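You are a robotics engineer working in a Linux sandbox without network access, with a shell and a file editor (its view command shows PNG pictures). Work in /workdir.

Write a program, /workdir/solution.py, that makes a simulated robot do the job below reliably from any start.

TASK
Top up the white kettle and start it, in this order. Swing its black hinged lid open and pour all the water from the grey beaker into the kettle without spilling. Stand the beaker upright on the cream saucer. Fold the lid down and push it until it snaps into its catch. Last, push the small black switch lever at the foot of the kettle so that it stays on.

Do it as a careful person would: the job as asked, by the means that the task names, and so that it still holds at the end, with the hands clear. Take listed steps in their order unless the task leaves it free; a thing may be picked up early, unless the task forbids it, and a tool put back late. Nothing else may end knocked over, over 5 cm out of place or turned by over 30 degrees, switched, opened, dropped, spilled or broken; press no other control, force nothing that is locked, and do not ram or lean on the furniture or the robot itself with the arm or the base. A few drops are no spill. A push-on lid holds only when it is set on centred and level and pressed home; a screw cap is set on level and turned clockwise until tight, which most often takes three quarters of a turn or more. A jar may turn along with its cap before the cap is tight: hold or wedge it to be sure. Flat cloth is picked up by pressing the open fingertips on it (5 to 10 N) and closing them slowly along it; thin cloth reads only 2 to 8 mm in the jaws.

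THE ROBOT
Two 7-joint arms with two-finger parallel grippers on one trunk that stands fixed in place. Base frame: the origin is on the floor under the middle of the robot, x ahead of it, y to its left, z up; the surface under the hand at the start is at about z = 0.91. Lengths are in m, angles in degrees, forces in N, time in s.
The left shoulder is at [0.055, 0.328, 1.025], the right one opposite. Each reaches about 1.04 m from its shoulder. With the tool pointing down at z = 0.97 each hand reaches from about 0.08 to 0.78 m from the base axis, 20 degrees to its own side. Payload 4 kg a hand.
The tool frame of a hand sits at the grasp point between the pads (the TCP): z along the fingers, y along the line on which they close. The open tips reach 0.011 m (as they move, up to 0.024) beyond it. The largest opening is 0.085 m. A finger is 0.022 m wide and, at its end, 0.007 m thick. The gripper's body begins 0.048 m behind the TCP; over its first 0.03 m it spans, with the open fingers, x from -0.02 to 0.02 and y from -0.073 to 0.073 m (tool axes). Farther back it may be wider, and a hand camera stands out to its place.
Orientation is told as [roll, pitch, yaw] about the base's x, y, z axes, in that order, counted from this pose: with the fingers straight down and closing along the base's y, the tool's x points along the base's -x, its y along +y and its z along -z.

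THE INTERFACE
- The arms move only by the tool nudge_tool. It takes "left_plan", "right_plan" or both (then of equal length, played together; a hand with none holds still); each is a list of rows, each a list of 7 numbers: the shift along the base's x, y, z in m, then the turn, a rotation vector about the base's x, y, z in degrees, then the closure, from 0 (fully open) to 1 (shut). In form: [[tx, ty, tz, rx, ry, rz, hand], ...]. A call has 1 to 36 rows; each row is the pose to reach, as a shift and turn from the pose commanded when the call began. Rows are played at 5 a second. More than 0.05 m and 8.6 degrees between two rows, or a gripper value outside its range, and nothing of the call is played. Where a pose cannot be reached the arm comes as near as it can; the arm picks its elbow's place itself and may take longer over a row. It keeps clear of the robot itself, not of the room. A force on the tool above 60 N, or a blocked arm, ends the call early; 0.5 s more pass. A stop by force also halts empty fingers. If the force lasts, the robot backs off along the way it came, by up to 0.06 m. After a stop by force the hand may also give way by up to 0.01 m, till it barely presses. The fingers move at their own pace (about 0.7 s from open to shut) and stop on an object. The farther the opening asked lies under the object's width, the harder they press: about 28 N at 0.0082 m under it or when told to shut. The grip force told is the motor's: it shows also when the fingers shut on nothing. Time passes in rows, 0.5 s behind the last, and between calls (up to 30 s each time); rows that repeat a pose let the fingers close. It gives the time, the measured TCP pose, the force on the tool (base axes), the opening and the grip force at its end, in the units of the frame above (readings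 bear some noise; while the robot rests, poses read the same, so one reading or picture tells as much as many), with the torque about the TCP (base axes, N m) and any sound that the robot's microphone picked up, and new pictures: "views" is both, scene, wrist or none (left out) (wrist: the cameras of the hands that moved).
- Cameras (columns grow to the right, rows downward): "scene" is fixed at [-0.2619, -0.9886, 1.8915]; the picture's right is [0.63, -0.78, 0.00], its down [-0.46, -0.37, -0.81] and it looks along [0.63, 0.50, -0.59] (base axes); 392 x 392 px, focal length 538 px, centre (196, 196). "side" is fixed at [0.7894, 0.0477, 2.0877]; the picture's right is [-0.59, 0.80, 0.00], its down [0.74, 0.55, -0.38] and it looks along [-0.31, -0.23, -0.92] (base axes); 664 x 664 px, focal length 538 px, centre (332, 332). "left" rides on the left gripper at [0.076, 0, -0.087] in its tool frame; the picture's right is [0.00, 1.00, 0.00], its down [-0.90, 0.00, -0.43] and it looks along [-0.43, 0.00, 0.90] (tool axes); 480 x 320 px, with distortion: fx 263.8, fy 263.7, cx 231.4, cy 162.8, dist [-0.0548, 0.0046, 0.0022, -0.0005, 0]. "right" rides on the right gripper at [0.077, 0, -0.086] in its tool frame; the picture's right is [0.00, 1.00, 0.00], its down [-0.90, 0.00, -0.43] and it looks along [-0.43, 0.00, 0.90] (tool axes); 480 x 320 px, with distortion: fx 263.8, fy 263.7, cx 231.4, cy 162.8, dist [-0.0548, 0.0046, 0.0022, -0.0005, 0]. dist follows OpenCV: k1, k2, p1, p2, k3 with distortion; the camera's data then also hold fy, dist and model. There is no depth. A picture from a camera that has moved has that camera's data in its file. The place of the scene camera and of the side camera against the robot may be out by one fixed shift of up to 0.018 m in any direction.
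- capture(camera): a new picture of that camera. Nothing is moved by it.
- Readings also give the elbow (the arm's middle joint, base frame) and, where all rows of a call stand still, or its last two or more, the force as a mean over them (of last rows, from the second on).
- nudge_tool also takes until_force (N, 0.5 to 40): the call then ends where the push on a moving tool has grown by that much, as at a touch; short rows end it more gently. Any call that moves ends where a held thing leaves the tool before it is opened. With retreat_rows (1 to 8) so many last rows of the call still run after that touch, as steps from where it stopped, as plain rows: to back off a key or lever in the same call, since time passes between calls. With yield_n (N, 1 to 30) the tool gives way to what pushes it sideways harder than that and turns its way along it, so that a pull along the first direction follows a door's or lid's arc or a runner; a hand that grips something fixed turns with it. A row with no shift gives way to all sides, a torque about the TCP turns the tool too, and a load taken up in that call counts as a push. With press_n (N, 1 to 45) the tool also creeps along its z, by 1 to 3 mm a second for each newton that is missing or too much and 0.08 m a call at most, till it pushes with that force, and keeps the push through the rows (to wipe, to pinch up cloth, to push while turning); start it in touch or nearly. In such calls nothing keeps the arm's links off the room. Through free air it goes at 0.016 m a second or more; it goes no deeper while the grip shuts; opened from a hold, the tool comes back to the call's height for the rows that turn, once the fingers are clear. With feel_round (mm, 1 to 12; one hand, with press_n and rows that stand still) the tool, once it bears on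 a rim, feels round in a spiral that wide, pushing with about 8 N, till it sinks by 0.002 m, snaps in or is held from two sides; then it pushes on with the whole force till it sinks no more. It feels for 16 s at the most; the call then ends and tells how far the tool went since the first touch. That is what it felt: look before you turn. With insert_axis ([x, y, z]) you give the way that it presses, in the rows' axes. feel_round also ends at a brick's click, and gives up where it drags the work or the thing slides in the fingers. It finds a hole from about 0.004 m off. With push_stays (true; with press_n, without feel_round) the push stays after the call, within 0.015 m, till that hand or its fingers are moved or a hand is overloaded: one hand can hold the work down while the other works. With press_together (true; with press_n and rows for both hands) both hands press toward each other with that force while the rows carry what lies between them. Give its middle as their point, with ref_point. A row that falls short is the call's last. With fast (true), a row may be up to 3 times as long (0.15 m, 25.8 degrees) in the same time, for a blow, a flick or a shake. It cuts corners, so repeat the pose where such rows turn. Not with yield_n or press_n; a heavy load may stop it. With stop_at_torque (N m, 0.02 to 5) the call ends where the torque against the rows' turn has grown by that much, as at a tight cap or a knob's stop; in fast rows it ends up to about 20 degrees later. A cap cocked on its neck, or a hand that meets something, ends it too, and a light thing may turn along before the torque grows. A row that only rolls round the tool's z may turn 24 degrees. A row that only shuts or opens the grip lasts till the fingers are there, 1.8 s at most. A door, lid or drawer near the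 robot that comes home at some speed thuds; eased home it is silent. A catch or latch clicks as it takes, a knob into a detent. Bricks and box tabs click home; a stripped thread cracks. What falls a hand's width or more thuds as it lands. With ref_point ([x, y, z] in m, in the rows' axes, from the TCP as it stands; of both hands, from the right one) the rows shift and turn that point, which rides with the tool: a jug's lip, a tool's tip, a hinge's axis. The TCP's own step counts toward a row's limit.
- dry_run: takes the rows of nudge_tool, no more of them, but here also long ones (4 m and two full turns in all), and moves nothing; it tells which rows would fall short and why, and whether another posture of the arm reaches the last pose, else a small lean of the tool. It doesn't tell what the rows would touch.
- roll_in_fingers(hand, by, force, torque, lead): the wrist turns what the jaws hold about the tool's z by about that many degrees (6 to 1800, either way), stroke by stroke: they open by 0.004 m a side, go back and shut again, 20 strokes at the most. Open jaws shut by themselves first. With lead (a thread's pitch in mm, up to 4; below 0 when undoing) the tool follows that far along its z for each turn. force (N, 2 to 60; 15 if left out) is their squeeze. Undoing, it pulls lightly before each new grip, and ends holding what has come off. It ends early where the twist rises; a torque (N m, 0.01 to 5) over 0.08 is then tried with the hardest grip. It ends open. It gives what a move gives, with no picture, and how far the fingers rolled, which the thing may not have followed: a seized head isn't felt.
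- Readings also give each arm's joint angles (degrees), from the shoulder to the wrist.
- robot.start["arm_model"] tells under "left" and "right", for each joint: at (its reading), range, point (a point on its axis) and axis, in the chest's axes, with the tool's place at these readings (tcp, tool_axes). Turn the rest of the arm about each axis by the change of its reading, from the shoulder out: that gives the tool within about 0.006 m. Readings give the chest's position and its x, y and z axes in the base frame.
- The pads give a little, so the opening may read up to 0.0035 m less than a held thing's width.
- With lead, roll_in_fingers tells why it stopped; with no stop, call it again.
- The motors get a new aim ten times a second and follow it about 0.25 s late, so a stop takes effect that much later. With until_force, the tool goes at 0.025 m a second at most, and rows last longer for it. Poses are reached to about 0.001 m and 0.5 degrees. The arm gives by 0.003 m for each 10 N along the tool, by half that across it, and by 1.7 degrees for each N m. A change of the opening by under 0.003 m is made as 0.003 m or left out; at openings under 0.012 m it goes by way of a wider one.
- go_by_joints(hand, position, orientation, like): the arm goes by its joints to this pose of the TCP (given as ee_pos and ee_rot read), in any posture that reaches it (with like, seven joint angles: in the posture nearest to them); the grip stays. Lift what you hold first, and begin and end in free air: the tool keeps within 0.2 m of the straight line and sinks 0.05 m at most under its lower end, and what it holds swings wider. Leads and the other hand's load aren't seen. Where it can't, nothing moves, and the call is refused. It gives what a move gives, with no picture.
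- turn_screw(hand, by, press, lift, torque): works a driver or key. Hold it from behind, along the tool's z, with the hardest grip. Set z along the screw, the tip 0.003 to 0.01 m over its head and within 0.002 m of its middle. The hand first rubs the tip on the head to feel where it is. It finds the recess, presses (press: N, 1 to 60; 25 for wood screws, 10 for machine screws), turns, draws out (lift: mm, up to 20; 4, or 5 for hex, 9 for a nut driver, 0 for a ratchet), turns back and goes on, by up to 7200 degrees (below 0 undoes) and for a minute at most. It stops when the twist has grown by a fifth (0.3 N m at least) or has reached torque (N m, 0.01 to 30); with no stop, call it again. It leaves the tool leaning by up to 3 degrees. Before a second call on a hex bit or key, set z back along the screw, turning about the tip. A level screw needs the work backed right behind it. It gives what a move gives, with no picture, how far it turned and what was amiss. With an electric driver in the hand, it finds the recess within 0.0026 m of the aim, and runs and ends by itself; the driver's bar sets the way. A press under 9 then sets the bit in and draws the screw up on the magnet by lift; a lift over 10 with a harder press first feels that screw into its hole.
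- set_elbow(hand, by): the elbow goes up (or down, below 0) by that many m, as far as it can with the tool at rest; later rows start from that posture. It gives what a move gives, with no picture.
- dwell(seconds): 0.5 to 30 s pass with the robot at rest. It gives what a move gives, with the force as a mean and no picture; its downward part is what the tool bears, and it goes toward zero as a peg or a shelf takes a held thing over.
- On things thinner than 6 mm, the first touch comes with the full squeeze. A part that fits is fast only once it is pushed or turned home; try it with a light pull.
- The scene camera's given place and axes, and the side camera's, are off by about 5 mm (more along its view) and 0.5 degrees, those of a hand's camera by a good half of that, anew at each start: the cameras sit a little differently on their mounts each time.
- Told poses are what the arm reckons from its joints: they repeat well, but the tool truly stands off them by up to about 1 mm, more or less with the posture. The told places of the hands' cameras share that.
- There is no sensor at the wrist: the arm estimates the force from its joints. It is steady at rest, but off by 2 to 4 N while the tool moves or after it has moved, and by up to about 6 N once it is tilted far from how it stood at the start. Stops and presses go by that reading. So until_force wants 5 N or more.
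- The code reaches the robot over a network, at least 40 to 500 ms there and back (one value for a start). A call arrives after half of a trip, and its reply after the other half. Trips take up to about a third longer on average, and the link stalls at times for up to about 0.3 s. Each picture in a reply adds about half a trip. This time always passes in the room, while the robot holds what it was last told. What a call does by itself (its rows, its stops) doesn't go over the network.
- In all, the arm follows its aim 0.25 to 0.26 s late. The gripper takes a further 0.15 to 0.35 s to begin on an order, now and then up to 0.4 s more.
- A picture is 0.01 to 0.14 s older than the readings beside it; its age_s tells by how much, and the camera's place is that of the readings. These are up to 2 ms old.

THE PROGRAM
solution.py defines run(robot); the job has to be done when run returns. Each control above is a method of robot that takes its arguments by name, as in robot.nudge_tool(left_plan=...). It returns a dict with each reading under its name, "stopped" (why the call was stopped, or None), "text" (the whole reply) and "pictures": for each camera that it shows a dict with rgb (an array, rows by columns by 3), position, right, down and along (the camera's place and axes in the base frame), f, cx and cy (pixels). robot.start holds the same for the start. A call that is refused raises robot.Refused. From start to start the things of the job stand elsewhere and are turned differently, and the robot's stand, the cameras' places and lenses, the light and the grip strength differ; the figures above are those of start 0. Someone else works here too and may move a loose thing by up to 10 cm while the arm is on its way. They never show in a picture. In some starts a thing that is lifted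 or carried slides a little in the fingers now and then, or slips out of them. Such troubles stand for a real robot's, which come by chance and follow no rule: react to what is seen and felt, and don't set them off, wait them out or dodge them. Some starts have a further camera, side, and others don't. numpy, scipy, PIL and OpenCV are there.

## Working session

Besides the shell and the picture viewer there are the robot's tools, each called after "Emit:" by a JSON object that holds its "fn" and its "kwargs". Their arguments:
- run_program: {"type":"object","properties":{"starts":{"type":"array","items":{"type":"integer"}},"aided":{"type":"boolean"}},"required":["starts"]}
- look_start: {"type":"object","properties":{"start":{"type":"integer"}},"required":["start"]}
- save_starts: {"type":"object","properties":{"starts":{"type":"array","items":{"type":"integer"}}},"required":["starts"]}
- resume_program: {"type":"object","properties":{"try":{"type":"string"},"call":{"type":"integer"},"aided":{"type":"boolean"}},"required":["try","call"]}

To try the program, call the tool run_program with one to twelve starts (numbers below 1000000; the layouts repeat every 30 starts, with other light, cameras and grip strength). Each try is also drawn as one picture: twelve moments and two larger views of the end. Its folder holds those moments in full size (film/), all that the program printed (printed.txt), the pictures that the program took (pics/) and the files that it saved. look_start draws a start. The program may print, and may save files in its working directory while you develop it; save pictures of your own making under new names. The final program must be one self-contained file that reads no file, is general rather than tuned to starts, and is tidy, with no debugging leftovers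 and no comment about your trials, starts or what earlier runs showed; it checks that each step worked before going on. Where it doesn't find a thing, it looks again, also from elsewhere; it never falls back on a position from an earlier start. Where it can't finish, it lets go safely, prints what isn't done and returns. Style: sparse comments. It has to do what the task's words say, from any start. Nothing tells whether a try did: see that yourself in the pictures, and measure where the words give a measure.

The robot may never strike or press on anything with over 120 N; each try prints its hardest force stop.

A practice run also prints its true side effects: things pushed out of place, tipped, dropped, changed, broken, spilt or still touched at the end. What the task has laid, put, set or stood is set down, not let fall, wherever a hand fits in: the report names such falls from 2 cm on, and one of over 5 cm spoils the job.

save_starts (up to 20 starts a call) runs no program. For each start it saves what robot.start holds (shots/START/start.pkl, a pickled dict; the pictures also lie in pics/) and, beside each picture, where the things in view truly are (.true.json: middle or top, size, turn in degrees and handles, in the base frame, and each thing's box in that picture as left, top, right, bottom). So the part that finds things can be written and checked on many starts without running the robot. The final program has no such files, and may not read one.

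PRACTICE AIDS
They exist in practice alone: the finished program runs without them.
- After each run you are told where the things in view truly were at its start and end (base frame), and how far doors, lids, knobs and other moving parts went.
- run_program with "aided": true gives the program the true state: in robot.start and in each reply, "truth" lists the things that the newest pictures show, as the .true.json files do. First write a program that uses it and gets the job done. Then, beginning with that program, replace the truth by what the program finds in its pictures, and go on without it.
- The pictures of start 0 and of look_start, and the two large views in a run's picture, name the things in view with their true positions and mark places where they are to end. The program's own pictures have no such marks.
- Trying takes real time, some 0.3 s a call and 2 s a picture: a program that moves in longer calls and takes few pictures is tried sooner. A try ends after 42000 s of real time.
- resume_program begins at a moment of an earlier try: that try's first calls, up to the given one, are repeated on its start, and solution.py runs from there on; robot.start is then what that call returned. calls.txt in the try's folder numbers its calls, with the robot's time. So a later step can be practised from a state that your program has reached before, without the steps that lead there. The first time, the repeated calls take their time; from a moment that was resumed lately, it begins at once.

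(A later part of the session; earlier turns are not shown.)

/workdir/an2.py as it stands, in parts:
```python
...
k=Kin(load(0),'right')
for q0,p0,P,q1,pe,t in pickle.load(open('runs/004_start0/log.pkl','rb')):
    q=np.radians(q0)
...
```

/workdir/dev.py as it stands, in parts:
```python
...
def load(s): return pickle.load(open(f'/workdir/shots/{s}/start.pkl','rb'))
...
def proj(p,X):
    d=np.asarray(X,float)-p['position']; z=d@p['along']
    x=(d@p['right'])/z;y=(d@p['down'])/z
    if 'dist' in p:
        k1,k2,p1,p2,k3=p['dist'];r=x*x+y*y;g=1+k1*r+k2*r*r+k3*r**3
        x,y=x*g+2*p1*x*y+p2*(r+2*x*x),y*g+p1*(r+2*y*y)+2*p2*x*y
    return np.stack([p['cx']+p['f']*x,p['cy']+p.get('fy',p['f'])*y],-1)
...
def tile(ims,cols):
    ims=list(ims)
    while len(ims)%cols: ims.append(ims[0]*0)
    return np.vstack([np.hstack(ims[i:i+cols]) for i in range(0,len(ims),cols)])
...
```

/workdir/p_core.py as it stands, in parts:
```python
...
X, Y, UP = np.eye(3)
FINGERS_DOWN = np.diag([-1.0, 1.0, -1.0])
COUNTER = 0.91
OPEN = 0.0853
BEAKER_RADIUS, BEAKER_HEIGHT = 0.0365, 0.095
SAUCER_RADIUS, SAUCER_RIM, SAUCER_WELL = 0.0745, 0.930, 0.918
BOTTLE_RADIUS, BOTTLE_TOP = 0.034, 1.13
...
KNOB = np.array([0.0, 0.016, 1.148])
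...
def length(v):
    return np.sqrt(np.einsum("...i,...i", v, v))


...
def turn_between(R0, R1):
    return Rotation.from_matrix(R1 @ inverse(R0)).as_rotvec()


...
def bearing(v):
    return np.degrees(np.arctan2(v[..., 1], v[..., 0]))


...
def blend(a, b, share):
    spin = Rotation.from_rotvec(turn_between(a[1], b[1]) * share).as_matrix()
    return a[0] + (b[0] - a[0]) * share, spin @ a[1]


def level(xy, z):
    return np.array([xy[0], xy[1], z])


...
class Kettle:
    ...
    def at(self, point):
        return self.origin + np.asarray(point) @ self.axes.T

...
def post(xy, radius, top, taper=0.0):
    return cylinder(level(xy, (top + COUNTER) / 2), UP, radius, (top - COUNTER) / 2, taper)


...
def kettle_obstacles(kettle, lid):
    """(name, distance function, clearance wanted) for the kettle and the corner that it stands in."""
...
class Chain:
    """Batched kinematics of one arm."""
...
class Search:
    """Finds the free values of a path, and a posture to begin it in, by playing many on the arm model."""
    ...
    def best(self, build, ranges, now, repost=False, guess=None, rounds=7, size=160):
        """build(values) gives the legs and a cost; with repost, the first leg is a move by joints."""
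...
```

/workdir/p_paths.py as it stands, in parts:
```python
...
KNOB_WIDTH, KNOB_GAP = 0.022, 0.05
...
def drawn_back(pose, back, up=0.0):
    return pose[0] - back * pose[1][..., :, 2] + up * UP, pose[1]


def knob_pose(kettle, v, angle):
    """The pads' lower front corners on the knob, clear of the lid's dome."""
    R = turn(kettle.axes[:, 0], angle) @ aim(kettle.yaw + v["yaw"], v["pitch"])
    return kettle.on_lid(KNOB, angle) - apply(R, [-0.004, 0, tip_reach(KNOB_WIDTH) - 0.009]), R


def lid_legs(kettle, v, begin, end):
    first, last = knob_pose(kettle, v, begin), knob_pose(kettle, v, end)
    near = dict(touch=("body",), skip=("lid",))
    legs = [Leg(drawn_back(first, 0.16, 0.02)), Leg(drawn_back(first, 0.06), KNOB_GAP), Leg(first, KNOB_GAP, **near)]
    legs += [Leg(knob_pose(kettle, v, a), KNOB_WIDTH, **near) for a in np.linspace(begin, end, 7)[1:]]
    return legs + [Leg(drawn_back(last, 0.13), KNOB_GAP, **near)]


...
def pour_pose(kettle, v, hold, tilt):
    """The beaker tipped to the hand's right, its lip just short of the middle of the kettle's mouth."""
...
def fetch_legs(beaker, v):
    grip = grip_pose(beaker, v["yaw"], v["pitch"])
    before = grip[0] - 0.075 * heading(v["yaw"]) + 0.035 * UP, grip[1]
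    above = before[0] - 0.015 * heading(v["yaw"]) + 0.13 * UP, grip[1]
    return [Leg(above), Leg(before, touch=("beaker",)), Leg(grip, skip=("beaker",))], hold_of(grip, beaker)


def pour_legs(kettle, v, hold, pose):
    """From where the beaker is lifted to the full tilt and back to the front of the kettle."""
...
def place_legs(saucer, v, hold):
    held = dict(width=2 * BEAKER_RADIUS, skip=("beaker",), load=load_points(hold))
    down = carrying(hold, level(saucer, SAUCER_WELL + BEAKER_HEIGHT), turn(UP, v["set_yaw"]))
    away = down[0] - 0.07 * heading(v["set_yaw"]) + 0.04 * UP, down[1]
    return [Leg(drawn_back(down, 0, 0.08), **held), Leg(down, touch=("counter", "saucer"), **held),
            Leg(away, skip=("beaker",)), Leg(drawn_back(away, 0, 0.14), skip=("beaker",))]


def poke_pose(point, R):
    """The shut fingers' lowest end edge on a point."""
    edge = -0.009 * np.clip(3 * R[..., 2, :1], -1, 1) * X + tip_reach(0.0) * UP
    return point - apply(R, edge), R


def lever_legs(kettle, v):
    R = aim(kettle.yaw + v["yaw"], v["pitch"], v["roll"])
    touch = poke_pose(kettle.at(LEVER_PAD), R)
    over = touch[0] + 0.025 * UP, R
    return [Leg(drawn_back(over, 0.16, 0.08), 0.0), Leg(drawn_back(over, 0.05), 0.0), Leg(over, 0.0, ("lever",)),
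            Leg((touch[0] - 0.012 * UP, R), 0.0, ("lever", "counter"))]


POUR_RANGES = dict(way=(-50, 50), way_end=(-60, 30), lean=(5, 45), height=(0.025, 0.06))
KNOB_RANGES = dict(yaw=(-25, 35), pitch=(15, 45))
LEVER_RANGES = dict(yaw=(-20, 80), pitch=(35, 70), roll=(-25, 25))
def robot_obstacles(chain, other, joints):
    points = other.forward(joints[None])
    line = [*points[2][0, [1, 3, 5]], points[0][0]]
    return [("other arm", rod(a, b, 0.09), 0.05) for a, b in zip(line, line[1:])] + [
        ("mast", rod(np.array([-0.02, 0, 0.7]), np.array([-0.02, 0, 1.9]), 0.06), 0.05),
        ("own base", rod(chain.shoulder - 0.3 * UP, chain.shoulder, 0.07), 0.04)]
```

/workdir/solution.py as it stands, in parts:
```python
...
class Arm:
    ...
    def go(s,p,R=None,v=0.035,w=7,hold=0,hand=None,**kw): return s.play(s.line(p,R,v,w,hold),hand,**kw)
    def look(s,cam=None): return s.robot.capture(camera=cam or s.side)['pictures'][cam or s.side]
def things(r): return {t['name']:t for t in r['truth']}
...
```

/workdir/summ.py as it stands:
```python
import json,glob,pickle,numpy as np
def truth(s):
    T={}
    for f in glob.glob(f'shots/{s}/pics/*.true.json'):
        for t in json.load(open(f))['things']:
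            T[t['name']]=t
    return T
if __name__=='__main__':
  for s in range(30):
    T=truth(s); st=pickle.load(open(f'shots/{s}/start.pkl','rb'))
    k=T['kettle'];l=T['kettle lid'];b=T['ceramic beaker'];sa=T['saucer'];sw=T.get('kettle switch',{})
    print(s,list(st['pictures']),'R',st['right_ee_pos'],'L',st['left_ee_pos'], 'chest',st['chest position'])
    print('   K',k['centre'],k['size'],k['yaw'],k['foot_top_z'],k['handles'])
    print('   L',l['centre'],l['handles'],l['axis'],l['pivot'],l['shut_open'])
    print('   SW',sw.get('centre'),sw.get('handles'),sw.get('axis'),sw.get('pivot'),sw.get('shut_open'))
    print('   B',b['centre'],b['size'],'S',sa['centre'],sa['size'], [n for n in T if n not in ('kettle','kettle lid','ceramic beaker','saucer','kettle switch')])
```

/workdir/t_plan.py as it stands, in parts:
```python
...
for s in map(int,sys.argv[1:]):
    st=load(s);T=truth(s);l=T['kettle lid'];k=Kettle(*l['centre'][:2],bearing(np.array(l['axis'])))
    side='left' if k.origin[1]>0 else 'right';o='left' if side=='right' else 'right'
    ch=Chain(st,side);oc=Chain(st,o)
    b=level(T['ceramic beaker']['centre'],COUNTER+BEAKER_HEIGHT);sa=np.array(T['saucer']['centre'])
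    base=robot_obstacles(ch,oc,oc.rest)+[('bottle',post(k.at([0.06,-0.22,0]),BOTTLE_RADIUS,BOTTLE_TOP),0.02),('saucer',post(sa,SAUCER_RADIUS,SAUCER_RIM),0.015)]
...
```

```bash
cd /workdir; cat > p_arm.py <<'E'


# ---------------------------------------------------------------- moving the arm

class Arm:
    def __init__(self, robot, side):
        self.robot, self.side, self.reply = robot, side, robot.start
        self.chain = Chain(robot.start, side)
        self.opening = OPEN

    def read(self, name):
        return np.array(self.reply[f"{self.side}_{name}"], float)

    @property
    def pose(self):
        return self.read("ee_pos"), Rotation.from_euler("xyz", self.read("ee_rot"), degrees=True).as_matrix() @ FINGERS_DOWN

    @property
    def joints(self):
        return np.radians(self.read("joint angles"))

    @property
    def width(self):
        return float(self.read("grip_width"))

    def send(self, rows, **options):
        rows = [[*map(float, row), float(np.clip(1 - self.opening / OPEN, 0, 1))] for row in rows]
        self.reply = self.robot.nudge_tool(**{f"{self.side}_plan": rows}, **options)

    def grip(self, opening, rows=4):
        self.opening = opening
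        self.send([np.zeros(6)] * rows)

    def move(self, *poses, speed=0.16, spin=32.0, opening=None, **options):
        """Through these poses, easing in and out (m/s, degrees/s). False where it was stopped or fell short."""
        if opening is not None:
            self.opening = opening
        keys = [self.pose, *poses]
        spans = [max(length(b[0] - a[0]) / speed, np.degrees(length(turn_between(a[1], b[1]))) / spin, 1e-6)
                 for a, b in zip(keys, keys[1:])]
        times = np.r_[0, np.cumsum(spans)]
        calls = int(times[-1] / 6.3) + 1
        for call in range(calls):
            pace = np.ones(int(np.ceil(times[-1] / calls * 5)) + 3)
            ramp = np.minimum(np.arange(1, len(pace) + 1) / 4, 1)
            pace = np.minimum(ramp, ramp[::-1])
            here, rows = self.pose, []
            for t in (call + np.cumsum(pace) / pace.sum()) * times[-1] / calls:
                i = min(np.searchsorted(times, t, "right") - 1, len(spans) - 1)
                p, R = blend(keys[i], keys[i + 1], min((t - times[i]) / spans[i], 1.0))
                rows.append(np.r_[p - here[0], np.degrees(turn_between(here[1], R))])
            self.send(rows, **options)
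            if self.reply["stopped"] or length(self.pose[0] - p) > 0.012:
                return False
        return True

    def repost(self, pose, joints):
        angles = Rotation.from_matrix(pose[1] @ FINGERS_DOWN).as_euler("xyz", degrees=True)
        try:
            self.reply = self.robot.go_by_joints(hand=self.side, position=pose[0].tolist(), orientation=angles.tolist(),
                                                 like=np.degrees(joints).tolist())
        except self.robot.Refused as why:
            print("refused", why)
            return False
        return not self.reply["stopped"]
E
cat > dbg.py <<'E'

import pickle
np.set_printoptions(suppress=True,linewidth=200,precision=3)
def things(r): return {t['name']:t for t in r['truth']}
STD=('clock','left_','right_','chest','right joints','left joints')
def extra(r): return ' | '.join(l for l in r['text'].split('\n') if not l.startswith(STD))
def say(a,tag):
    print(tag,'t',a.reply['clock'],'p',a.pose[0],'F',a.read('contact_force'),'w',a.width,a.read('finger_force'),'q',a.read('joint angles').round().astype(int),'stop',a.reply['stopped'],extra(a.reply))
def show(n,pl): print('  ',n,'cost %.2f worst %.2f'%(pl.cost,pl.worst),pl.why,{k:round(float(v),3 if abs(v)<1 else 0) for k,v in pl.values.items()},np.degrees(pl.joints).round().astype(int))
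E
cat > e4.py <<'E'
def run(robot):
    T=things(robot.start);LOG=[]
    l=T['kettle lid'];k=Kettle(*l['centre'][:2],bearing(np.array(l['axis'])))
    side='left' if k.origin[1]>0 else 'right';o='left' if side=='right' else 'right'
    a=Arm(robot,side);ch=a.chain;oc=Chain(robot.start,o)
    def look(tag,cams=(side,)):
        for c in cams:
            r=robot.capture(camera=c);T.update({n:t for n,t in things(r).items() if n!='ceramic beaker' or t['centre'][2]<1.4})
            LOG.append((tag,c,r['pictures'][c],a.pose,a.width,dict(T)))
        print('   ',tag,'lid',T['kettle lid']['now'],T['kettle lid']['centre'],'sw',T['kettle switch']['now'],'beaker',{x:y for x,y in T['ceramic beaker'].items() if x not in('name','box','size')},T['saucer']['centre'])
        pickle.dump(LOG,open('log.pkl','wb'))
    b=level(T['ceramic beaker']['centre'],COUNTER+BEAKER_HEIGHT);sa=np.array(T['saucer']['centre'])
    base=robot_obstacles(ch,oc,oc.rest)+[('bottle',post(k.at([0.06,-0.22,0]),BOTTLE_RADIUS,BOTTLE_TOP),0.02),('saucer',post(sa,SAUCER_RADIUS,SAUCER_RIM),0.015)]
    B=[('beaker',post(b,BEAKER_RADIUS,b[2]),0.03)]
    pl=Search(ch,base+B+kettle_obstacles(k,0)).best(lambda v:(lid_legs(k,v,0,82),((v['yaw']-5)/100)**2+((v['pitch']-30)/50)**2),KNOB_RANGES,a.joints,True);show('lid',pl)
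    legs=lid_legs(k,pl.values,0,82)
    a.repost(legs[0].pose,pl.joints);say(a,'repost');look('far')
    a.move(legs[1].pose,opening=KNOB_GAP);say(a,'pre');look('preknob')
    a.move(legs[2].pose,speed=0.06);say(a,'at');look('atknob')
    a.grip(0);say(a,'grip');look('gripknob')
    for an in (2,4,7,12,30,60,82):
        a.move(knob_pose(k,pl.values,an),speed=0.04,spin=20);say(a,f'lid{an}');look(f'lid{an}')
    a.grip(KNOB_GAP);say(a,'rel');look('rel')
    a.move(legs[-1].pose,speed=0.08);say(a,'back');look('back')
    def build(v):
        legs,hold=fetch_legs(b,v)
        return legs+pour_legs(k,v,hold,legs[-1].pose)+place_legs(sa,v,hold),3*v['height']
    r=bearing(b-ch.shoulder);r2=bearing(sa-ch.shoulder)
    p2=Search(ch,base+B+kettle_obstacles(k,82)).best(build,dict(yaw=(r-110,r+110),pitch=(12,35),set_yaw=(r2-90,r2+90),**POUR_RANGES),a.joints,True,rounds=10);show('pour',p2)
    v=p2.values;legs,hold=fetch_legs(b,v)
    a.grip(OPEN)
    a.repost(legs[0].pose,p2.joints);say(a,'repost');look('above')
    a.move(legs[1].pose);say(a,'before');look('before')
    b=level(T['ceramic beaker']['centre'],COUNTER+BEAKER_HEIGHT);legs,hold=fetch_legs(b,v)
    a.move(legs[2].pose,speed=0.05);say(a,'at');look('at')
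    a.grip(0);say(a,'grip');look('grip')
    legs=pour_legs(k,v,hold,a.pose)
    a.move(legs[0].pose,speed=0.08);say(a,'lift');look('lift')
    a.move(legs[1].pose,speed=0.1,spin=25);say(a,'front');look('front')
    a.move(legs[2].pose,speed=0.1);say(a,'ready');look('ready')
    for t0,t1 in ((0,30),(30,50),(50,70),(70,90),(90,112)):
        a.move(*[pour_pose(k,v,hold,t) for t in np.linspace(t0,t1,4)[1:]],spin=10);say(a,f'tilt{t1}');look(f'tilt{t1}',(side,'side'))
    robot.dwell(seconds=2)
    a.move(*[pour_pose(k,v,hold,t) for t in np.linspace(112,0,9)[1:]],legs[-1].pose);say(a,'untilt');look('untilt')
    legs=place_legs(np.array(T['saucer']['centre']),v,hold)
    a.move(legs[0].pose);say(a,'over');look('over')
    a.move(drawn_back(legs[1].pose,0,0.012));say(a,'near')
    a.move(drawn_back(legs[1].pose,0,-0.01),speed=0.01,until_force=6);say(a,'touch');look('touch')
    a.grip(OPEN);say(a,'open');look('open')
    a.move(legs[2].pose,legs[3].pose,speed=0.08);say(a,'away');look('away')
    B=[('beaker',post(sa,BEAKER_RADIUS,1.014),0.03)]
    pl=Search(ch,base+B+kettle_obstacles(k,82)).best(lambda v:(lid_legs(k,v,82,0),((v['yaw']-5)/100)**2+((v['pitch']-30)/50)**2),KNOB_RANGES,a.joints,True);show('lid',pl)
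    legs=lid_legs(k,pl.values,82,0)
    a.repost(legs[0].pose,pl.joints);say(a,'repost');look('far2')
    a.move(legs[1].pose,opening=KNOB_GAP);say(a,'pre');look('preknob2')
    a.move(legs[2].pose,speed=0.06);a.grip(0);say(a,'grip')
    for an in (60,40,20,10,6,3):
        a.move(knob_pose(k,pl.values,an),speed=0.04,spin=20);say(a,f'lid{an}')
    look('lid3')
    a.grip(KNOB_GAP);a.move(drawn_back(a.pose,0.04,0.02));look('rel');a.grip(0)
    P=poke_pose(k.at(KNOB+0.004*UP),a.pose[1])
    a.move(drawn_back(P,0,0.015))
    for f in (5,10,15):
        a.move(drawn_back(P,0,-0.015),speed=0.01,until_force=f);say(a,f'press{f} {a.pose[0]-P[0]}');look('press')
    a.move(drawn_back(P,0,0.02),drawn_back(P,0.12,0.04));look('closed')
    p3=Search(ch,base+B+kettle_obstacles(k,0)).best(lambda v:(lever_legs(k,v),((v['pitch']-55)/50)**2+((v['yaw']-30)/100)**2+(v['roll']/50)**2),LEVER_RANGES,a.joints,True);show('lever',p3)
    legs=lever_legs(k,p3.values)
    a.repost(legs[0].pose,p3.joints);say(a,'repost');look('far3')
    a.move(legs[1].pose);look('prelever');a.move(legs[2].pose);say(a,'over');look('overlever')
    P=drawn_back(legs[2].pose,0,-0.025)
    for dz in (0.002,-0.002,-0.005,-0.008,-0.011,-0.014):
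        a.move(drawn_back(P,0,dz),speed=0.01,until_force=15);say(a,f'lever{dz} {a.pose[0]-P[0]}');look('lever')
    a.move(legs[2].pose,legs[1].pose);look('on');a.move(legs[0].pose);look('end',(side,'side','scene'))
E
cat p_core.py p_paths.py p_arm.py dbg.py e4.py > solution.py
```

```text
(no output)
```

Emit:
{"fn": "run_program", "kwargs": {"starts": [0], "aided": true}}

```text
start 0: the program ran to its end; ended at 199 s after 118 calls; force stops 0; side effects: none; picture: runs/006_start0/film.png
truly, at the start (base frame, m): kettle lid middle [0.796, -0.492, 1.125], turned to -0.0 degrees (shut 0.0, open 82.0); ceramic beaker middle [0.395, -0.364, 0.958], turned -43.0 degrees; kettle middle [0.775, -0.512, 1.024], turned -135.0 degrees; saucer middle [0.581, -0.307, 0.92], turned -72.0 degrees; kettle switch middle [0.69, -0.46, 0.948], turned to 0.0 degrees (shut 0.0, open 14.0); handkerchief middle [0.349, 0.467, 0.88], its own corners [[0.355, 0.331, 0.88], [0.483, 0.468, 0.88], [0.345, 0.596, 0.881], [0.218, 0.459, 0.881]], 100% lying open; linen napkin middle [0.548, 0.265, 0.88], its own corners [[0.548, 0.067, 0.88], [0.746, 0.265, 0.88], [0.548, 0.463, 0.88], [0.35, 0.265, 0.88]], 100% lying open; ironing board middle [0.562, 0.251, 0.439], turned 135.0 degrees; top drawer middle [0.589, -0.423, 0.78], slid to 0.0 (shut 0.0, open 0.475)
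truly, at the end (base frame, m): kettle lid middle [0.797, -0.493, 1.125], turned to -0.0 degrees (shut 0.0, open 82.0); ceramic beaker middle [0.581, -0.308, 0.964], turned -172.0 degrees; kettle middle [0.777, -0.512, 1.024], turned -135.0 degrees; saucer middle [0.581, -0.307, 0.92], turned -72.0 degrees; kettle switch middle [0.693, -0.461, 0.939], turned to 14.0 degrees (shut 0.0, open 14.0); handkerchief middle [0.349, 0.467, 0.88], its own corners [[0.355, 0.331, 0.88], [0.483, 0.468, 0.88], [0.345, 0.596, 0.881], [0.218, 0.459, 0.881]], 100% lying open; lid middle [0.686, -0.686, 1.12], turned -135.0 degrees; linen napkin middle [0.548, 0.265, 0.88], its own corners [[0.548, 0.067, 0.88], [0.746, 0.265, 0.88], [0.548, 0.463, 0.88], [0.35, 0.265, 0.88]], 100% lying open; water bottle middle [0.686, -0.686, 1.016], turned -135.0 degrees; tea box middle [0.691, -0.617, 1.473], turned -138.0 degrees; tea box middle [0.791, -0.516, 1.473], turned -135.0 degrees; kettle base middle [0.798, -0.489, 0.921], turned -135.0 degrees; ironing board middle [0.562, 0.251, 0.439], turned 135.0 degrees; tea box middle [0.59, -0.717, 1.473], turned -136.0 degrees; tea box middle [0.89, -0.417, 1.473], turned -134.0 degrees; top drawer middle [0.589, -0.423, 0.78], slid to 0.0 (shut 0.0, open 0.475)
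truly, parts that move: kettle lid turns from 0 (shut) to 82 (open) degrees: -0 at the start, -0 to 82 on the way, -0 at the end; kettle switch turns from 0 (shut) to 14 (open) degrees: 0 at the start, 0 to 14 on the way, 14 at the end; top drawer slides from 0 (shut) to 475 (open) mm: 0 at the start, 0 to 0 on the way, 0 at the end; second drawer slides from 0 (shut) to 475 (open) mm: 0 at the start, 0 to 0 on the way, 0 at the end; iron heat dial turns from 0 (shut) to 270 (open) degrees: 0 at the start, 0 to 0 on the way, 0 at the end
[ 0.5  0.3 -3.2] w 0.0 22.3 q [-149  -40 -108  101  -79   40   60] stop None 
    overlever lid -0.0 [0.797, -0.493, 1.125] sw 0.0 beaker {'centre': [0.581, -0.308, 0.964], 'yaw': -172.0, 'tilt': 0, 'foot_top_z': [0.916, 1.011]} [0.581, -0.307, 0.92]
lever0.002 [-0.     0.     0.002] t 183.0 p [ 0.675 -0.459  0.978] F [ 0.1  1.1 -2.1] w 0.0 22.9 q [-150  -42 -110  103  -83   39   63] stop None 
    lever lid -0.0 [0.797, -0.493, 1.125] sw 0.0 beaker {'centre': [0.581, -0.308, 0.964], 'yaw': -172.0, 'tilt': 0, 'foot_top_z': [0.916, 1.011]} [0.581, -0.307, 0.92]
lever-0.002 [-0.001  0.     0.   ] t 184.9 p [ 0.674 -0.459  0.976] F [1.1 2.3 0.3] w 0.0 18.1 q [-150  -42 -111  103  -84   39   64] stop None 
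    lever lid -0.0 [0.797, -0.493, 1.125] sw 0.6 beaker {'centre': [0.581, -0.308, 0.964], 'yaw': -172.0, 'tilt': 0, 'foot_top_z': [0.916, 1.011]} [0.581, -0.307, 0.92]
lever-0.005 [ 0.    -0.    -0.006] t 187.1 p [ 0.675 -0.46   0.97 ] F [ 0.3  0.5 -1.3] w 0.0 23.0 q [-150  -42 -111  104  -86   38   66] stop None heard: click
    lever lid -0.0 [0.797, -0.493, 1.125] sw 14.0 beaker {'centre': [0.581, -0.308, 0.964], 'yaw': -172.0, 'tilt': 0, 'foot_top_z': [0.916, 1.011]} [0.581, -0.307, 0.92]
lever-0.008 [ 0.001  0.    -0.008] t 188.8 p [ 0.675 -0.459  0.968] F [-0.3  0.3 -2.5] w 0.0 22.7 q [-151  -42 -112  103  -86   39   66] stop None 
    lever lid -0.0 [0.797, -0.493, 1.125] sw 14.0 beaker {'centre': [0.581, -0.308, 0.964], 'yaw': -172.0, 'tilt': 0, 'foot_top_z': [0.916, 1.011]} [0.581, -0.307, 0.92]
lever-0.011 [-0.    -0.001 -0.01 ] t 190.8 p [ 0.674 -0.46   0.966] F [-0.8  0.6 -2.3] w 0.0 22.6 q [-151  -43 -112  104  -86   38   66] stop None 
    lever lid -0.0 [0.797, -0.493, 1.125] sw 14.0 beaker {'centre': [0.581, -0.308, 0.964], 'yaw': -172.0, 'tilt': 0, 'foot_top_z': [0.916, 1.011]} [0.581, -0.307, 0.92]
lever-0.014 [-0.     0.001 -0.012] t 192.7 p [ 0.675 -0.459  0.964] F [-2.2  0.6  3.1] w 0.0 18.2 q [-151  -43 -112  104  -87   38   68] stop None 
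    lever lid -0.0 [0.797, -0.493, 1.125] sw 14.0 beaker {'centre': [0.581, -0.308, 0.964], 'yaw': -172.0, 'tilt': 0, 'foot_top_z': [0.916, 1.011]} [0.581, -0.307, 0.92]
    on lid -0.0 [0.797, -0.493, 1.125] sw 14.0 beaker {'centre': [0.581, -0.308, 0.964], 'yaw': -172.0, 'tilt': 0, 'foot_top_z': [0.916, 1.011]} [0.581, -0.307, 0.92]
    end lid -0.0 [0.797, -0.493, 1.125] sw 14.0 beaker {'centre': [0.581, -0.308, 0.964], 'yaw': -172.0, 'tilt': 0, 'foot_top_z': [0.916, 1.011]} [0.581, -0.307, 0.92]
```

```bash
cd /workdir; cat > pr.sh <<'E'
sed -e "s/{'centre': //; s/'foot_top_z'.*}//; s/'yaw': //; s/'tilt': /tilt /; s/stop None//; s/  */ /g" "$1"
E
sh pr.sh runs/006_start0/printed.txt | head -92 | awk '/^ [a-z0-9]+ lid/{print "      ->",$3,$4,$5,$6,$10,$11,$12,$14,$15;next}{print}' | cut -c1-200
```

```text
 lid cost 0.01 worst 0.99 joint range {-0.945, 'pitch': 30.0} [-131 -59 -63 65 -53 66 -14]
repost t 8.6 p [ 0.704 -0.373 1.258] F [-1.5 1.4 -0.3] w 0.0853 0.0 q [-128 -49 -81 65 -31 57 -25] 
      -> -0.0 [0.796, -0.492, 1.125] [0.395, -0.364, 0.958], tilt 0,
pre t 10.9 p [ 0.763 -0.437 1.189] F [-0.6 0.3 -0.7] w 0.0499 0.0 q [-139 -54 -89 66 -36 48 -22] 
      -> -0.0 [0.796, -0.492, 1.125] [0.395, -0.364, 0.958], tilt 0,
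at t 13.5 p [ 0.8 -0.473 1.159] F [0.9 0.4 0. ] w 0.0505 0.0 q [-146 -56 -94 62 -39 45 -21] 
      -> -0.0 [0.796, -0.492, 1.125] [0.395, -0.364, 0.958], tilt 0,
grip t 15.6 p [ 0.799 -0.473 1.159] F [-1.2 0.4 0.4] w 0.0235 27.6 q [-146 -56 -94 62 -39 45 -21] 
      -> -0.0 [0.796, -0.492, 1.125] [0.395, -0.364, 0.958], tilt 0,
lid2 t 17.3 p [ 0.799 -0.473 1.159] F [ 0.6 -0.7 -4.3] w 0.0235 28.0 q [-146 -55 -94 63 -40 44 -21] 
      -> 0.1 [0.796, -0.492, 1.125] [0.395, -0.364, 0.958], tilt 0,
lid4 t 19.1 p [ 0.798 -0.476 1.167] F [-3.7 2.2 -6.1] w 0.0235 27.3 q [-146 -54 -94 65 -42 42 -21] 
      -> 5.7 [0.796, -0.492, 1.131] [0.395, -0.364, 0.958], tilt 0,
lid7 t 20.8 p [ 0.797 -0.476 1.168] F [0.8 1.1 0. ] w 0.0235 27.7 q [-146 -54 -95 65 -42 41 -21] 
      -> 6.5 [0.796, -0.493, 1.131] [0.395, -0.364, 0.958], tilt 0,
lid12 t 22.8 p [ 0.794 -0.479 1.174] F [ 1.9 -0.3 2.2] w 0.0235 27.7 q [-146 -51 -97 69 -46 38 -20] 
      -> 11.6 [0.795, -0.493, 1.136] [0.395, -0.364, 0.958], tilt 0,
lid30 t 25.3 p [ 0.781 -0.492 1.191] F [ 3.3 -0.3 2.3] w 0.0235 27.7 q [-147 -41 -106 79 -57 26 -13] 
      -> 29.0 [0.791, -0.497, 1.153] [0.395, -0.364, 0.958], tilt 0,
lid60 t 28.6 p [ 0.754 -0.519 1.207] F [3.2 2.2 1.3] w 0.0235 28.2 q [-156 -29 -120 95 -120 23 37] 
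      -> 58.2 [0.776, -0.512, 1.174] [0.395, -0.364, 0.958], tilt 0,
lid82 t 31.3 p [ 0.73 -0.542 1.204] F [2.8 1.3 3.2] w 0.0235 27.7 q [-159 -33 -115 106 -146 44 40] 
      -> 80.2 [0.761, -0.527, 1.182] [0.395, -0.364, 0.958], tilt 0,
rel t 34.0 p [ 0.73 -0.542 1.204] F [-1. 1.2 -0.3] w 0.0496 0.1 q [-158 -33 -115 106 -146 44 40] 
      -> 82.0 [0.759, -0.528, 1.182] [0.395, -0.364, 0.958], tilt 0,
back t 37.4 p [ 0.604 -0.51 1.212] F [-0.1 0.5 -2.2] w 0.0496 0.1 q [-137 -15 -99 125 -146 43 57] 
      -> 82.0 [0.759, -0.528, 1.182] [0.395, -0.364, 0.958], tilt 0,
 pour cost 0.45 worst 0.66 lid {53.0, 'pitch': 32.0, 'set_yaw': -75.0, 'way': 45.0, 'way_end': -48.0, 'lean': 23.0, 'height': 0.06} [-117 15 -58 107 -40 90 119]
repost t 53.7 p [ 0.34 -0.438 1.139] F [-0.5 -0.2 0.1] w 0.0853 0.1 q [-115 15 -57 107 -40 90 120] 
      -> 82.0 [0.759, -0.528, 1.182] [0.395, -0.364, 0.958], tilt 0,
before t 56.2 p [ 0.347 -0.426 1.009] F [ 0.8 0.2 -0.6] w 0.0853 0.1 q [-105 29 -51 122 -36 65 130] 
      -> 82.0 [0.759, -0.528, 1.182] [0.395, -0.364, 0.958], tilt 0,
at t 59.6 p [ 0.394 -0.366 0.974] F [ 1.3 -0.3 -2.2] w 0.0853 0.0 q [-94 33 -54 129 -45 48 132] 
      -> 82.0 [0.759, -0.528, 1.182] [0.395, -0.364, 0.958], tilt 0,
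grip t 61.9 p [ 0.394 -0.367 0.974] F [ 1.2 -0.7 -2.3] w 0.0716 27.4 q [-94 33 -54 129 -45 48 132] 
      -> 82.0 [0.759, -0.528, 1.182] [0.396, -0.364, 0.958], tilt 0,
lift t 64.9 p [ 0.394 -0.367 1.08 ] F [-0.1 -1. -5. ] w 0.0716 27.6 q [-104 16 -59 120 -47 70 122] 
      -> 82.0 [0.759, -0.528, 1.182] [0.395, -0.364, 1.064], tilt 0,
front t 70.1 p [ 0.697 -0.338 1.236] F [ 0.1 1.9 -5.7] w 0.0716 27.9 q [-122 -50 -69 83 -68 55 20] 
      -> 82.0 [0.759, -0.528, 1.182] [0.395, -0.364, 1.064], tilt 0,
ready t 73.2 p [ 0.796 -0.437 1.236] F [-0.1 2.2 -2.2] w 0.0716 27.4 q [-147 -50 -83 64 -73 56 20] 
      -> 82.0 [0.759, -0.528, 1.182] [0.395, -0.364, 1.064], tilt 0,
tilt30 t 78.8 p [ 0.822 -0.431 1.249] F [ 1.2 0.8 -4.2] w 0.0716 27.8 q [-159 -52 -81 41 -71 71 -34] 
      -> 82.0 [0.759, -0.528, 1.182] [0.395, -0.364, 1.064], tilt 0,
tilt50 t 83.2 p [ 0.838 -0.441 1.239] F [ 0.7 1.2 -2.8] w 0.0716 27.3 q [-159 -55 -80 42 -73 68 -60] 
      -> 82.0 [0.759, -0.528, 1.182] [0.395, -0.364, 1.064], tilt 0,
tilt70 t 87.6 p [ 0.845 -0.457 1.225] F [-1.2 1.3 -3.4] w 0.0716 28.2 q [-154 -60 -76 52 -75 58 -81] 
      -> 82.0 [0.759, -0.528, 1.182] [0.395, -0.364, 1.064], tilt 0,
tilt90 t 92.1 p [ 0.842 -0.474 1.219] F [-2. 0.3 -1.5] w 0.0716 27.4 q [-150 -69 -68 60 -76 49 -107] 
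      -> 82.0 [0.759, -0.528, 1.182] [0.395, -0.364, 1.064], tilt 0,
tilt112 t 96.9 p [ 0.827 -0.488 1.229] F [-1.1 0.4 -3.1] w 0.0716 27.3 q [-150 -81 -53 58 -67 49 -149] 
      -> 82.0 [0.759, -0.528, 1.182] [0.395, -0.364, 1.064], tilt 0,
untilt t 107.0 p [ 0.697 -0.338 1.236] F [ 1.3 -0.9 -3. ] w 0.0716 27.6 q [-122 -49 -70 82 -66 55 18] 
      -> 82.0 [0.759, -0.528, 1.182] [0.395, -0.364, 1.064], tilt 0,
over t 110.3 p [ 0.58 -0.305 1.062] F [-0.5 1.8 -2.4] w 0.0716 27.3 q [-120 -85 -57 78 -47 84 -44] 
      -> 82.0 [0.759, -0.528, 1.182] [0.581, -0.308, 1.046], tilt 1,
near t 112.5 p [ 0.581 -0.304 0.994] F [-2.2 0.2 -1.9] w 0.0716 27.4 q [-118 -91 -60 83 -50 81 -47] 
touch t 115.7 p [ 0.58 -0.304 0.98 ] F [-0.8 1.5 -2.1] w 0.0716 27.0 q [-118 -93 -60 84 -52 81 -47] stop stopped in row 13 (right hand): the force on the tool changed by as much as was asked; the comm
      -> 82.0 [0.759, -0.528, 1.182] [0.581, -0.307, 0.964], tilt 0,
open t 117.8 p [ 0.58 -0.304 0.98 ] F [-0.7 1.2 -1.8] w 0.0853 0.0 q [-118 -93 -60 84 -52 81 -47] 
      -> 82.0 [0.759, -0.528, 1.182] [0.581, -0.308, 0.964], tilt 0,
away t 122.2 p [ 0.562 -0.236 1.163] F [ 0.5 2. -0.5] w 0.0853 0.0 q [-119 -75 -52 60 -40 99 -48] 
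      -> 82.0 [0.759, -0.528, 1.182] [0.581, -0.308, 0.964], tilt 0,
 lid cost 0.02 worst 0.98 joint range {-2.0, 'pitch': 30.0} [-127 -34 -67 125 -126 60 23]
repost t 129.0 p [ 0.577 -0.501 1.24 ] F [-0.3 0.9 -1.2] w 0.0853 0.0 q [-127 -34 -68 126 -127 59 24] 
      -> 82.0 [0.759, -0.528, 1.182] [0.581, -0.308, 0.964], tilt 0,
pre t 131.4 p [ 0.673 -0.527 1.21 ] F [-0.7 1.2 -0.7] w 0.0499 0.1 q [-145 -42 -87 114 -137 58 21] 
      -> 82.0 [0.759, -0.528, 1.182] [0.581, -0.308, 0.964], tilt 0,
grip t 136.8 p [ 0.731 -0.542 1.204] F [1.1 2.4 0.5] w 0.0235 27.5 q [-152 -47 -93 105 -139 56 17] 
lid60 t 139.3 p [ 0.753 -0.521 1.207] F [-0.8 2.6 -9.4] w 0.0235 28.3 q [-147 -47 -89 94 -114 43 10] 
lid40 t 141.6 p [ 0.773 -0.501 1.2 ] F [-0.4 -1.3 -9. ] w 0.0235 27.9 q [-145 -51 -84 83 -91 42 -2] 
lid20 t 144.0 p [ 0.788 -0.485 1.185] F [-0.6 -3. -6.8] w 0.0235 28.1 q [-146 -59 -79 72 -74 48 -10] 
lid10 t 145.9 p [ 0.795 -0.479 1.173] F [-0.3 -3.1 -2.1] w 0.0235 27.9 q [-147 -62 -76 66 -67 52 -12] 
lid6 t 147.4 p [ 0.797 -0.477 1.169] F [-1.3 -4.4 -1.6] w 0.0235 28.1 q [-147 -64 -76 64 -65 54 -13] 
lid3 t 148.9 p [ 0.799 -0.474 1.164] F [ 1.7 -4.5 1.6] w 0.0235 27.1 q [-147 -65 -75 62 -64 55 -13] 
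      -> 4.1 [0.796, -0.492, 1.129] [0.581, -0.308, 0.964], tilt 0,
      -> 2.9 [0.797, -0.493, 1.128] [0.581, -0.308, 0.964], tilt 0,
press5 [-0.001 0. 0.005] t 161.2 p [ 0.795 -0.47 1.177] F [-0.7 1.3 2.1] w 0.0 17.8 q [-147 -63 -75 61 -62 56 -14] stop stopped in row 11 (right hand): the force on the tool changed by as much as was 
      -> 2.6 [0.797, -0.493, 1.127] [0.581, -0.308, 0.964], tilt 0,
press10 [0. 0.001 0.002] t 164.1 p [ 0.796 -0.469 1.174] F [0.3 1.9 1.6] w 0.0 22.2 q [-146 -64 -75 62 -63 55 -14] stop stopped in row 10 (right hand): the force on the tool changed by as much as was 
      -> -0.0 [0.797, -0.493, 1.125] [0.581, -0.308, 0.964], tilt 0,
press15 [-0. 0.001 0.002] t 167.2 p [ 0.795 -0.468 1.174] F [0.2 1.9 0.4] w 0.0 22.5 q [-146 -64 -75 63 -63 54 -13] stop stopped in row 11 (right hand): the force on the tool changed by as much as was
      -> -0.0 [0.797, -0.493, 1.125] [0.581, -0.308, 0.964], tilt 0,
      -> -0.0 [0.797, -0.493, 1.125] [0.581, -0.308, 0.964], tilt 0,
 lever cost 0.21 worst 0.57 lever {30.0, 'pitch': 48.0, 'roll': -0.04} [-121 -28 -72 91 -51 62 37]
repost t 174.3 p [ 0.571 -0.431 1.2 ] F [-0.3 0.8 0.4] w 0.0 22.8 q [-121 -27 -73 91 -50 61 36] 
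      -> -0.0 [0.797, -0.493, 1.125] [0.581, -0.308, 0.964], tilt 0,
      -> -0.0 [0.797, -0.493, 1.125] [0.581, -0.308, 0.964], tilt 0,
over t 179.0 p [ 0.675 -0.46 1. ] F [ 0.5 0.3 -3.2] w 0.0 22.3 q [-149 -40 -108 101 -79 40 60] 
      -> -0.0 [0.797, -0.493, 1.125] [0.581, -0.308, 0.964], tilt 0,
lever0.002 [-0. 0. 0.002] t 183.0 p [ 0.675 -0.459 0.978] F [ 0.1 1.1 -2.1] w 0.0 22.9 q [-150 -42 -110 103 -83 39 63] 
      -> -0.0 [0.797, -0.493, 1.125] [0.581, -0.308, 0.964], tilt 0,
```

```bash
cd /workdir; cat > sheet.py <<'E'
import sys
from dev import *
L=pickle.load(open(sys.argv[1]+'/log.pkl','rb'));tags=sys.argv[2].split(',');ims=[]
for t in tags:
    cam=None
    if ':' in t: t,cam=t.split(':')
    for e in L:
        if e[0]==t and (e[1]==cam if cam else e[1] in('left','right')):
            im=e[2]['rgb'][:,:,::-1]
            if cam: 
                uv=proj(e[2],e[3][0]).round().astype(int);im=cv2.resize(cv2.getRectSubPix(im.copy(),(180,120),(float(uv[0]),float(uv[1]))),(480,320),interpolation=cv2.INTER_CUBIC)
            im=(255*(im/255.)**0.75).astype(np.uint8).copy();cv2.putText(im,t,(5,20),0,0.7,(0,255,255),2);ims.append(im);break
cv2.imwrite('v/a.png',tile(ims,4))
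E
python3 sheet.py runs/006_start0 far,preknob,gripknob,back,above,before,grip,front,ready,tilt50,tilt70,tilt90,tilt112,tilt70:side,over,away,far2,closed,prelever,on
```

```text
(no output)
```

View /workdir/v/a.png

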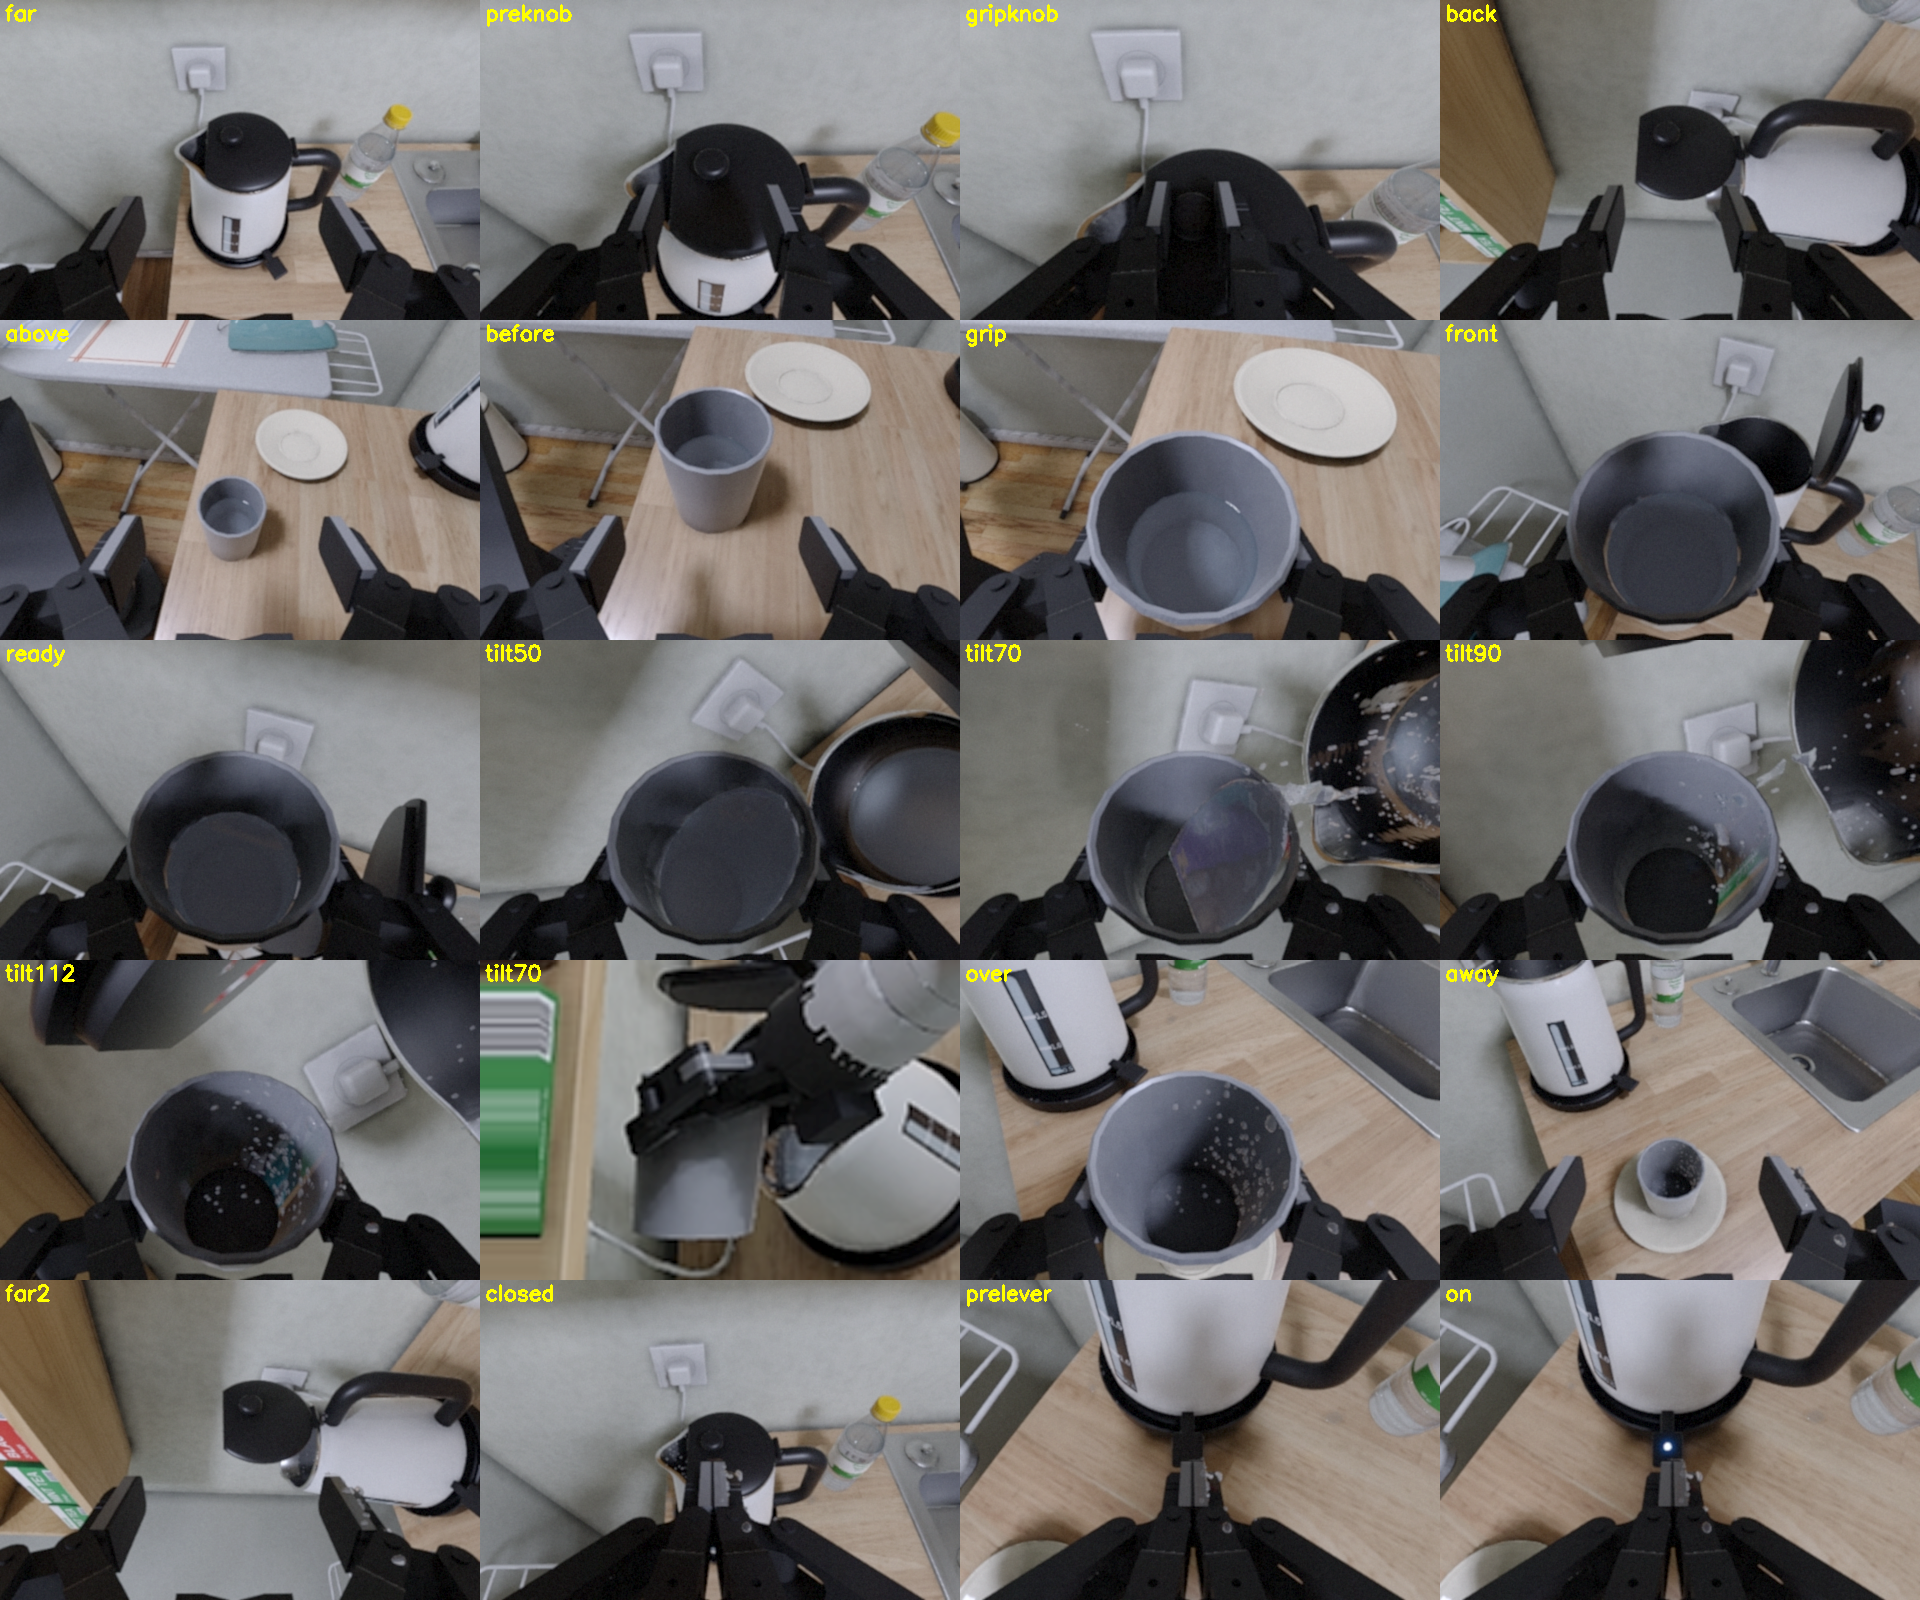

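```bash
cd /workdir; grep -h -o "heard.*\|stop stopped.*" runs/006_start0/printed.txt | cut -c1-330; grep -n heard runs/006_start0/printed.txt | cut -c1-30; python3 -c "
from dev import *
L=pickle.load(open('runs/006_start0/log.pkl','rb'))
g=lambda t,c:[e for e in L if e[0]==t and e[1]==c][0]
f=lambda im:(255*(im[:,:,::-1]/255.)**0.65).astype(np.uint8)
ims=[cv2.resize(f(g(t,'right')[2]['rgb'][40:320,200:480]),(560,560),interpolation=cv2.INTER_CUBIC) for t in ('tilt70','tilt90')]
ims.append(cv2.resize(f(g('end','side')[2]['rgb'][280:480,30:230]),(560,560),interpolation=cv2.INTER_CUBIC))
cv2.imwrite('v/a.png',tile(ims,3))"
```

```text
stop stopped in row 13 (right hand): the force on the tool changed by as much as was asked; the commanded pose now lies on the row's line, as far along as the tool got stopped in row 13 (right hand): the force on the tool changed by as much as was asked; the commanded pose now lies on the row's line, as far along as the tool got
stop stopped in row 11 (right hand): the force on the tool changed by as much as was asked; the commanded pose now lies on the row's line, as far along as the tool got stopped in row 11 (right hand): the force on the tool changed by as much as was asked; the commanded pose now lies on the row's line, as far along as the tool got
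stop stopped in row 10 (right hand): the force on the tool changed by as much as was asked; the commanded pose now lies on the row's line, as far along as the tool got heard: click | stopped in row 10 (right hand): the force on the tool changed by as much as was asked; the commanded pose now lies on the row's line, as far along 
stop stopped in row 11 (right hand): the force on the tool changed by as much as was asked; the commanded pose now lies on the row's line, as far along as the tool got stopped in row 11 (right hand): the force on the tool changed by as much as was asked; the commanded pose now lies on the row's line, as far along as the tool got
heard: click
80:press10 [0.    0.001 0.002]
95:lever-0.005 [ 0.    -0.    
```

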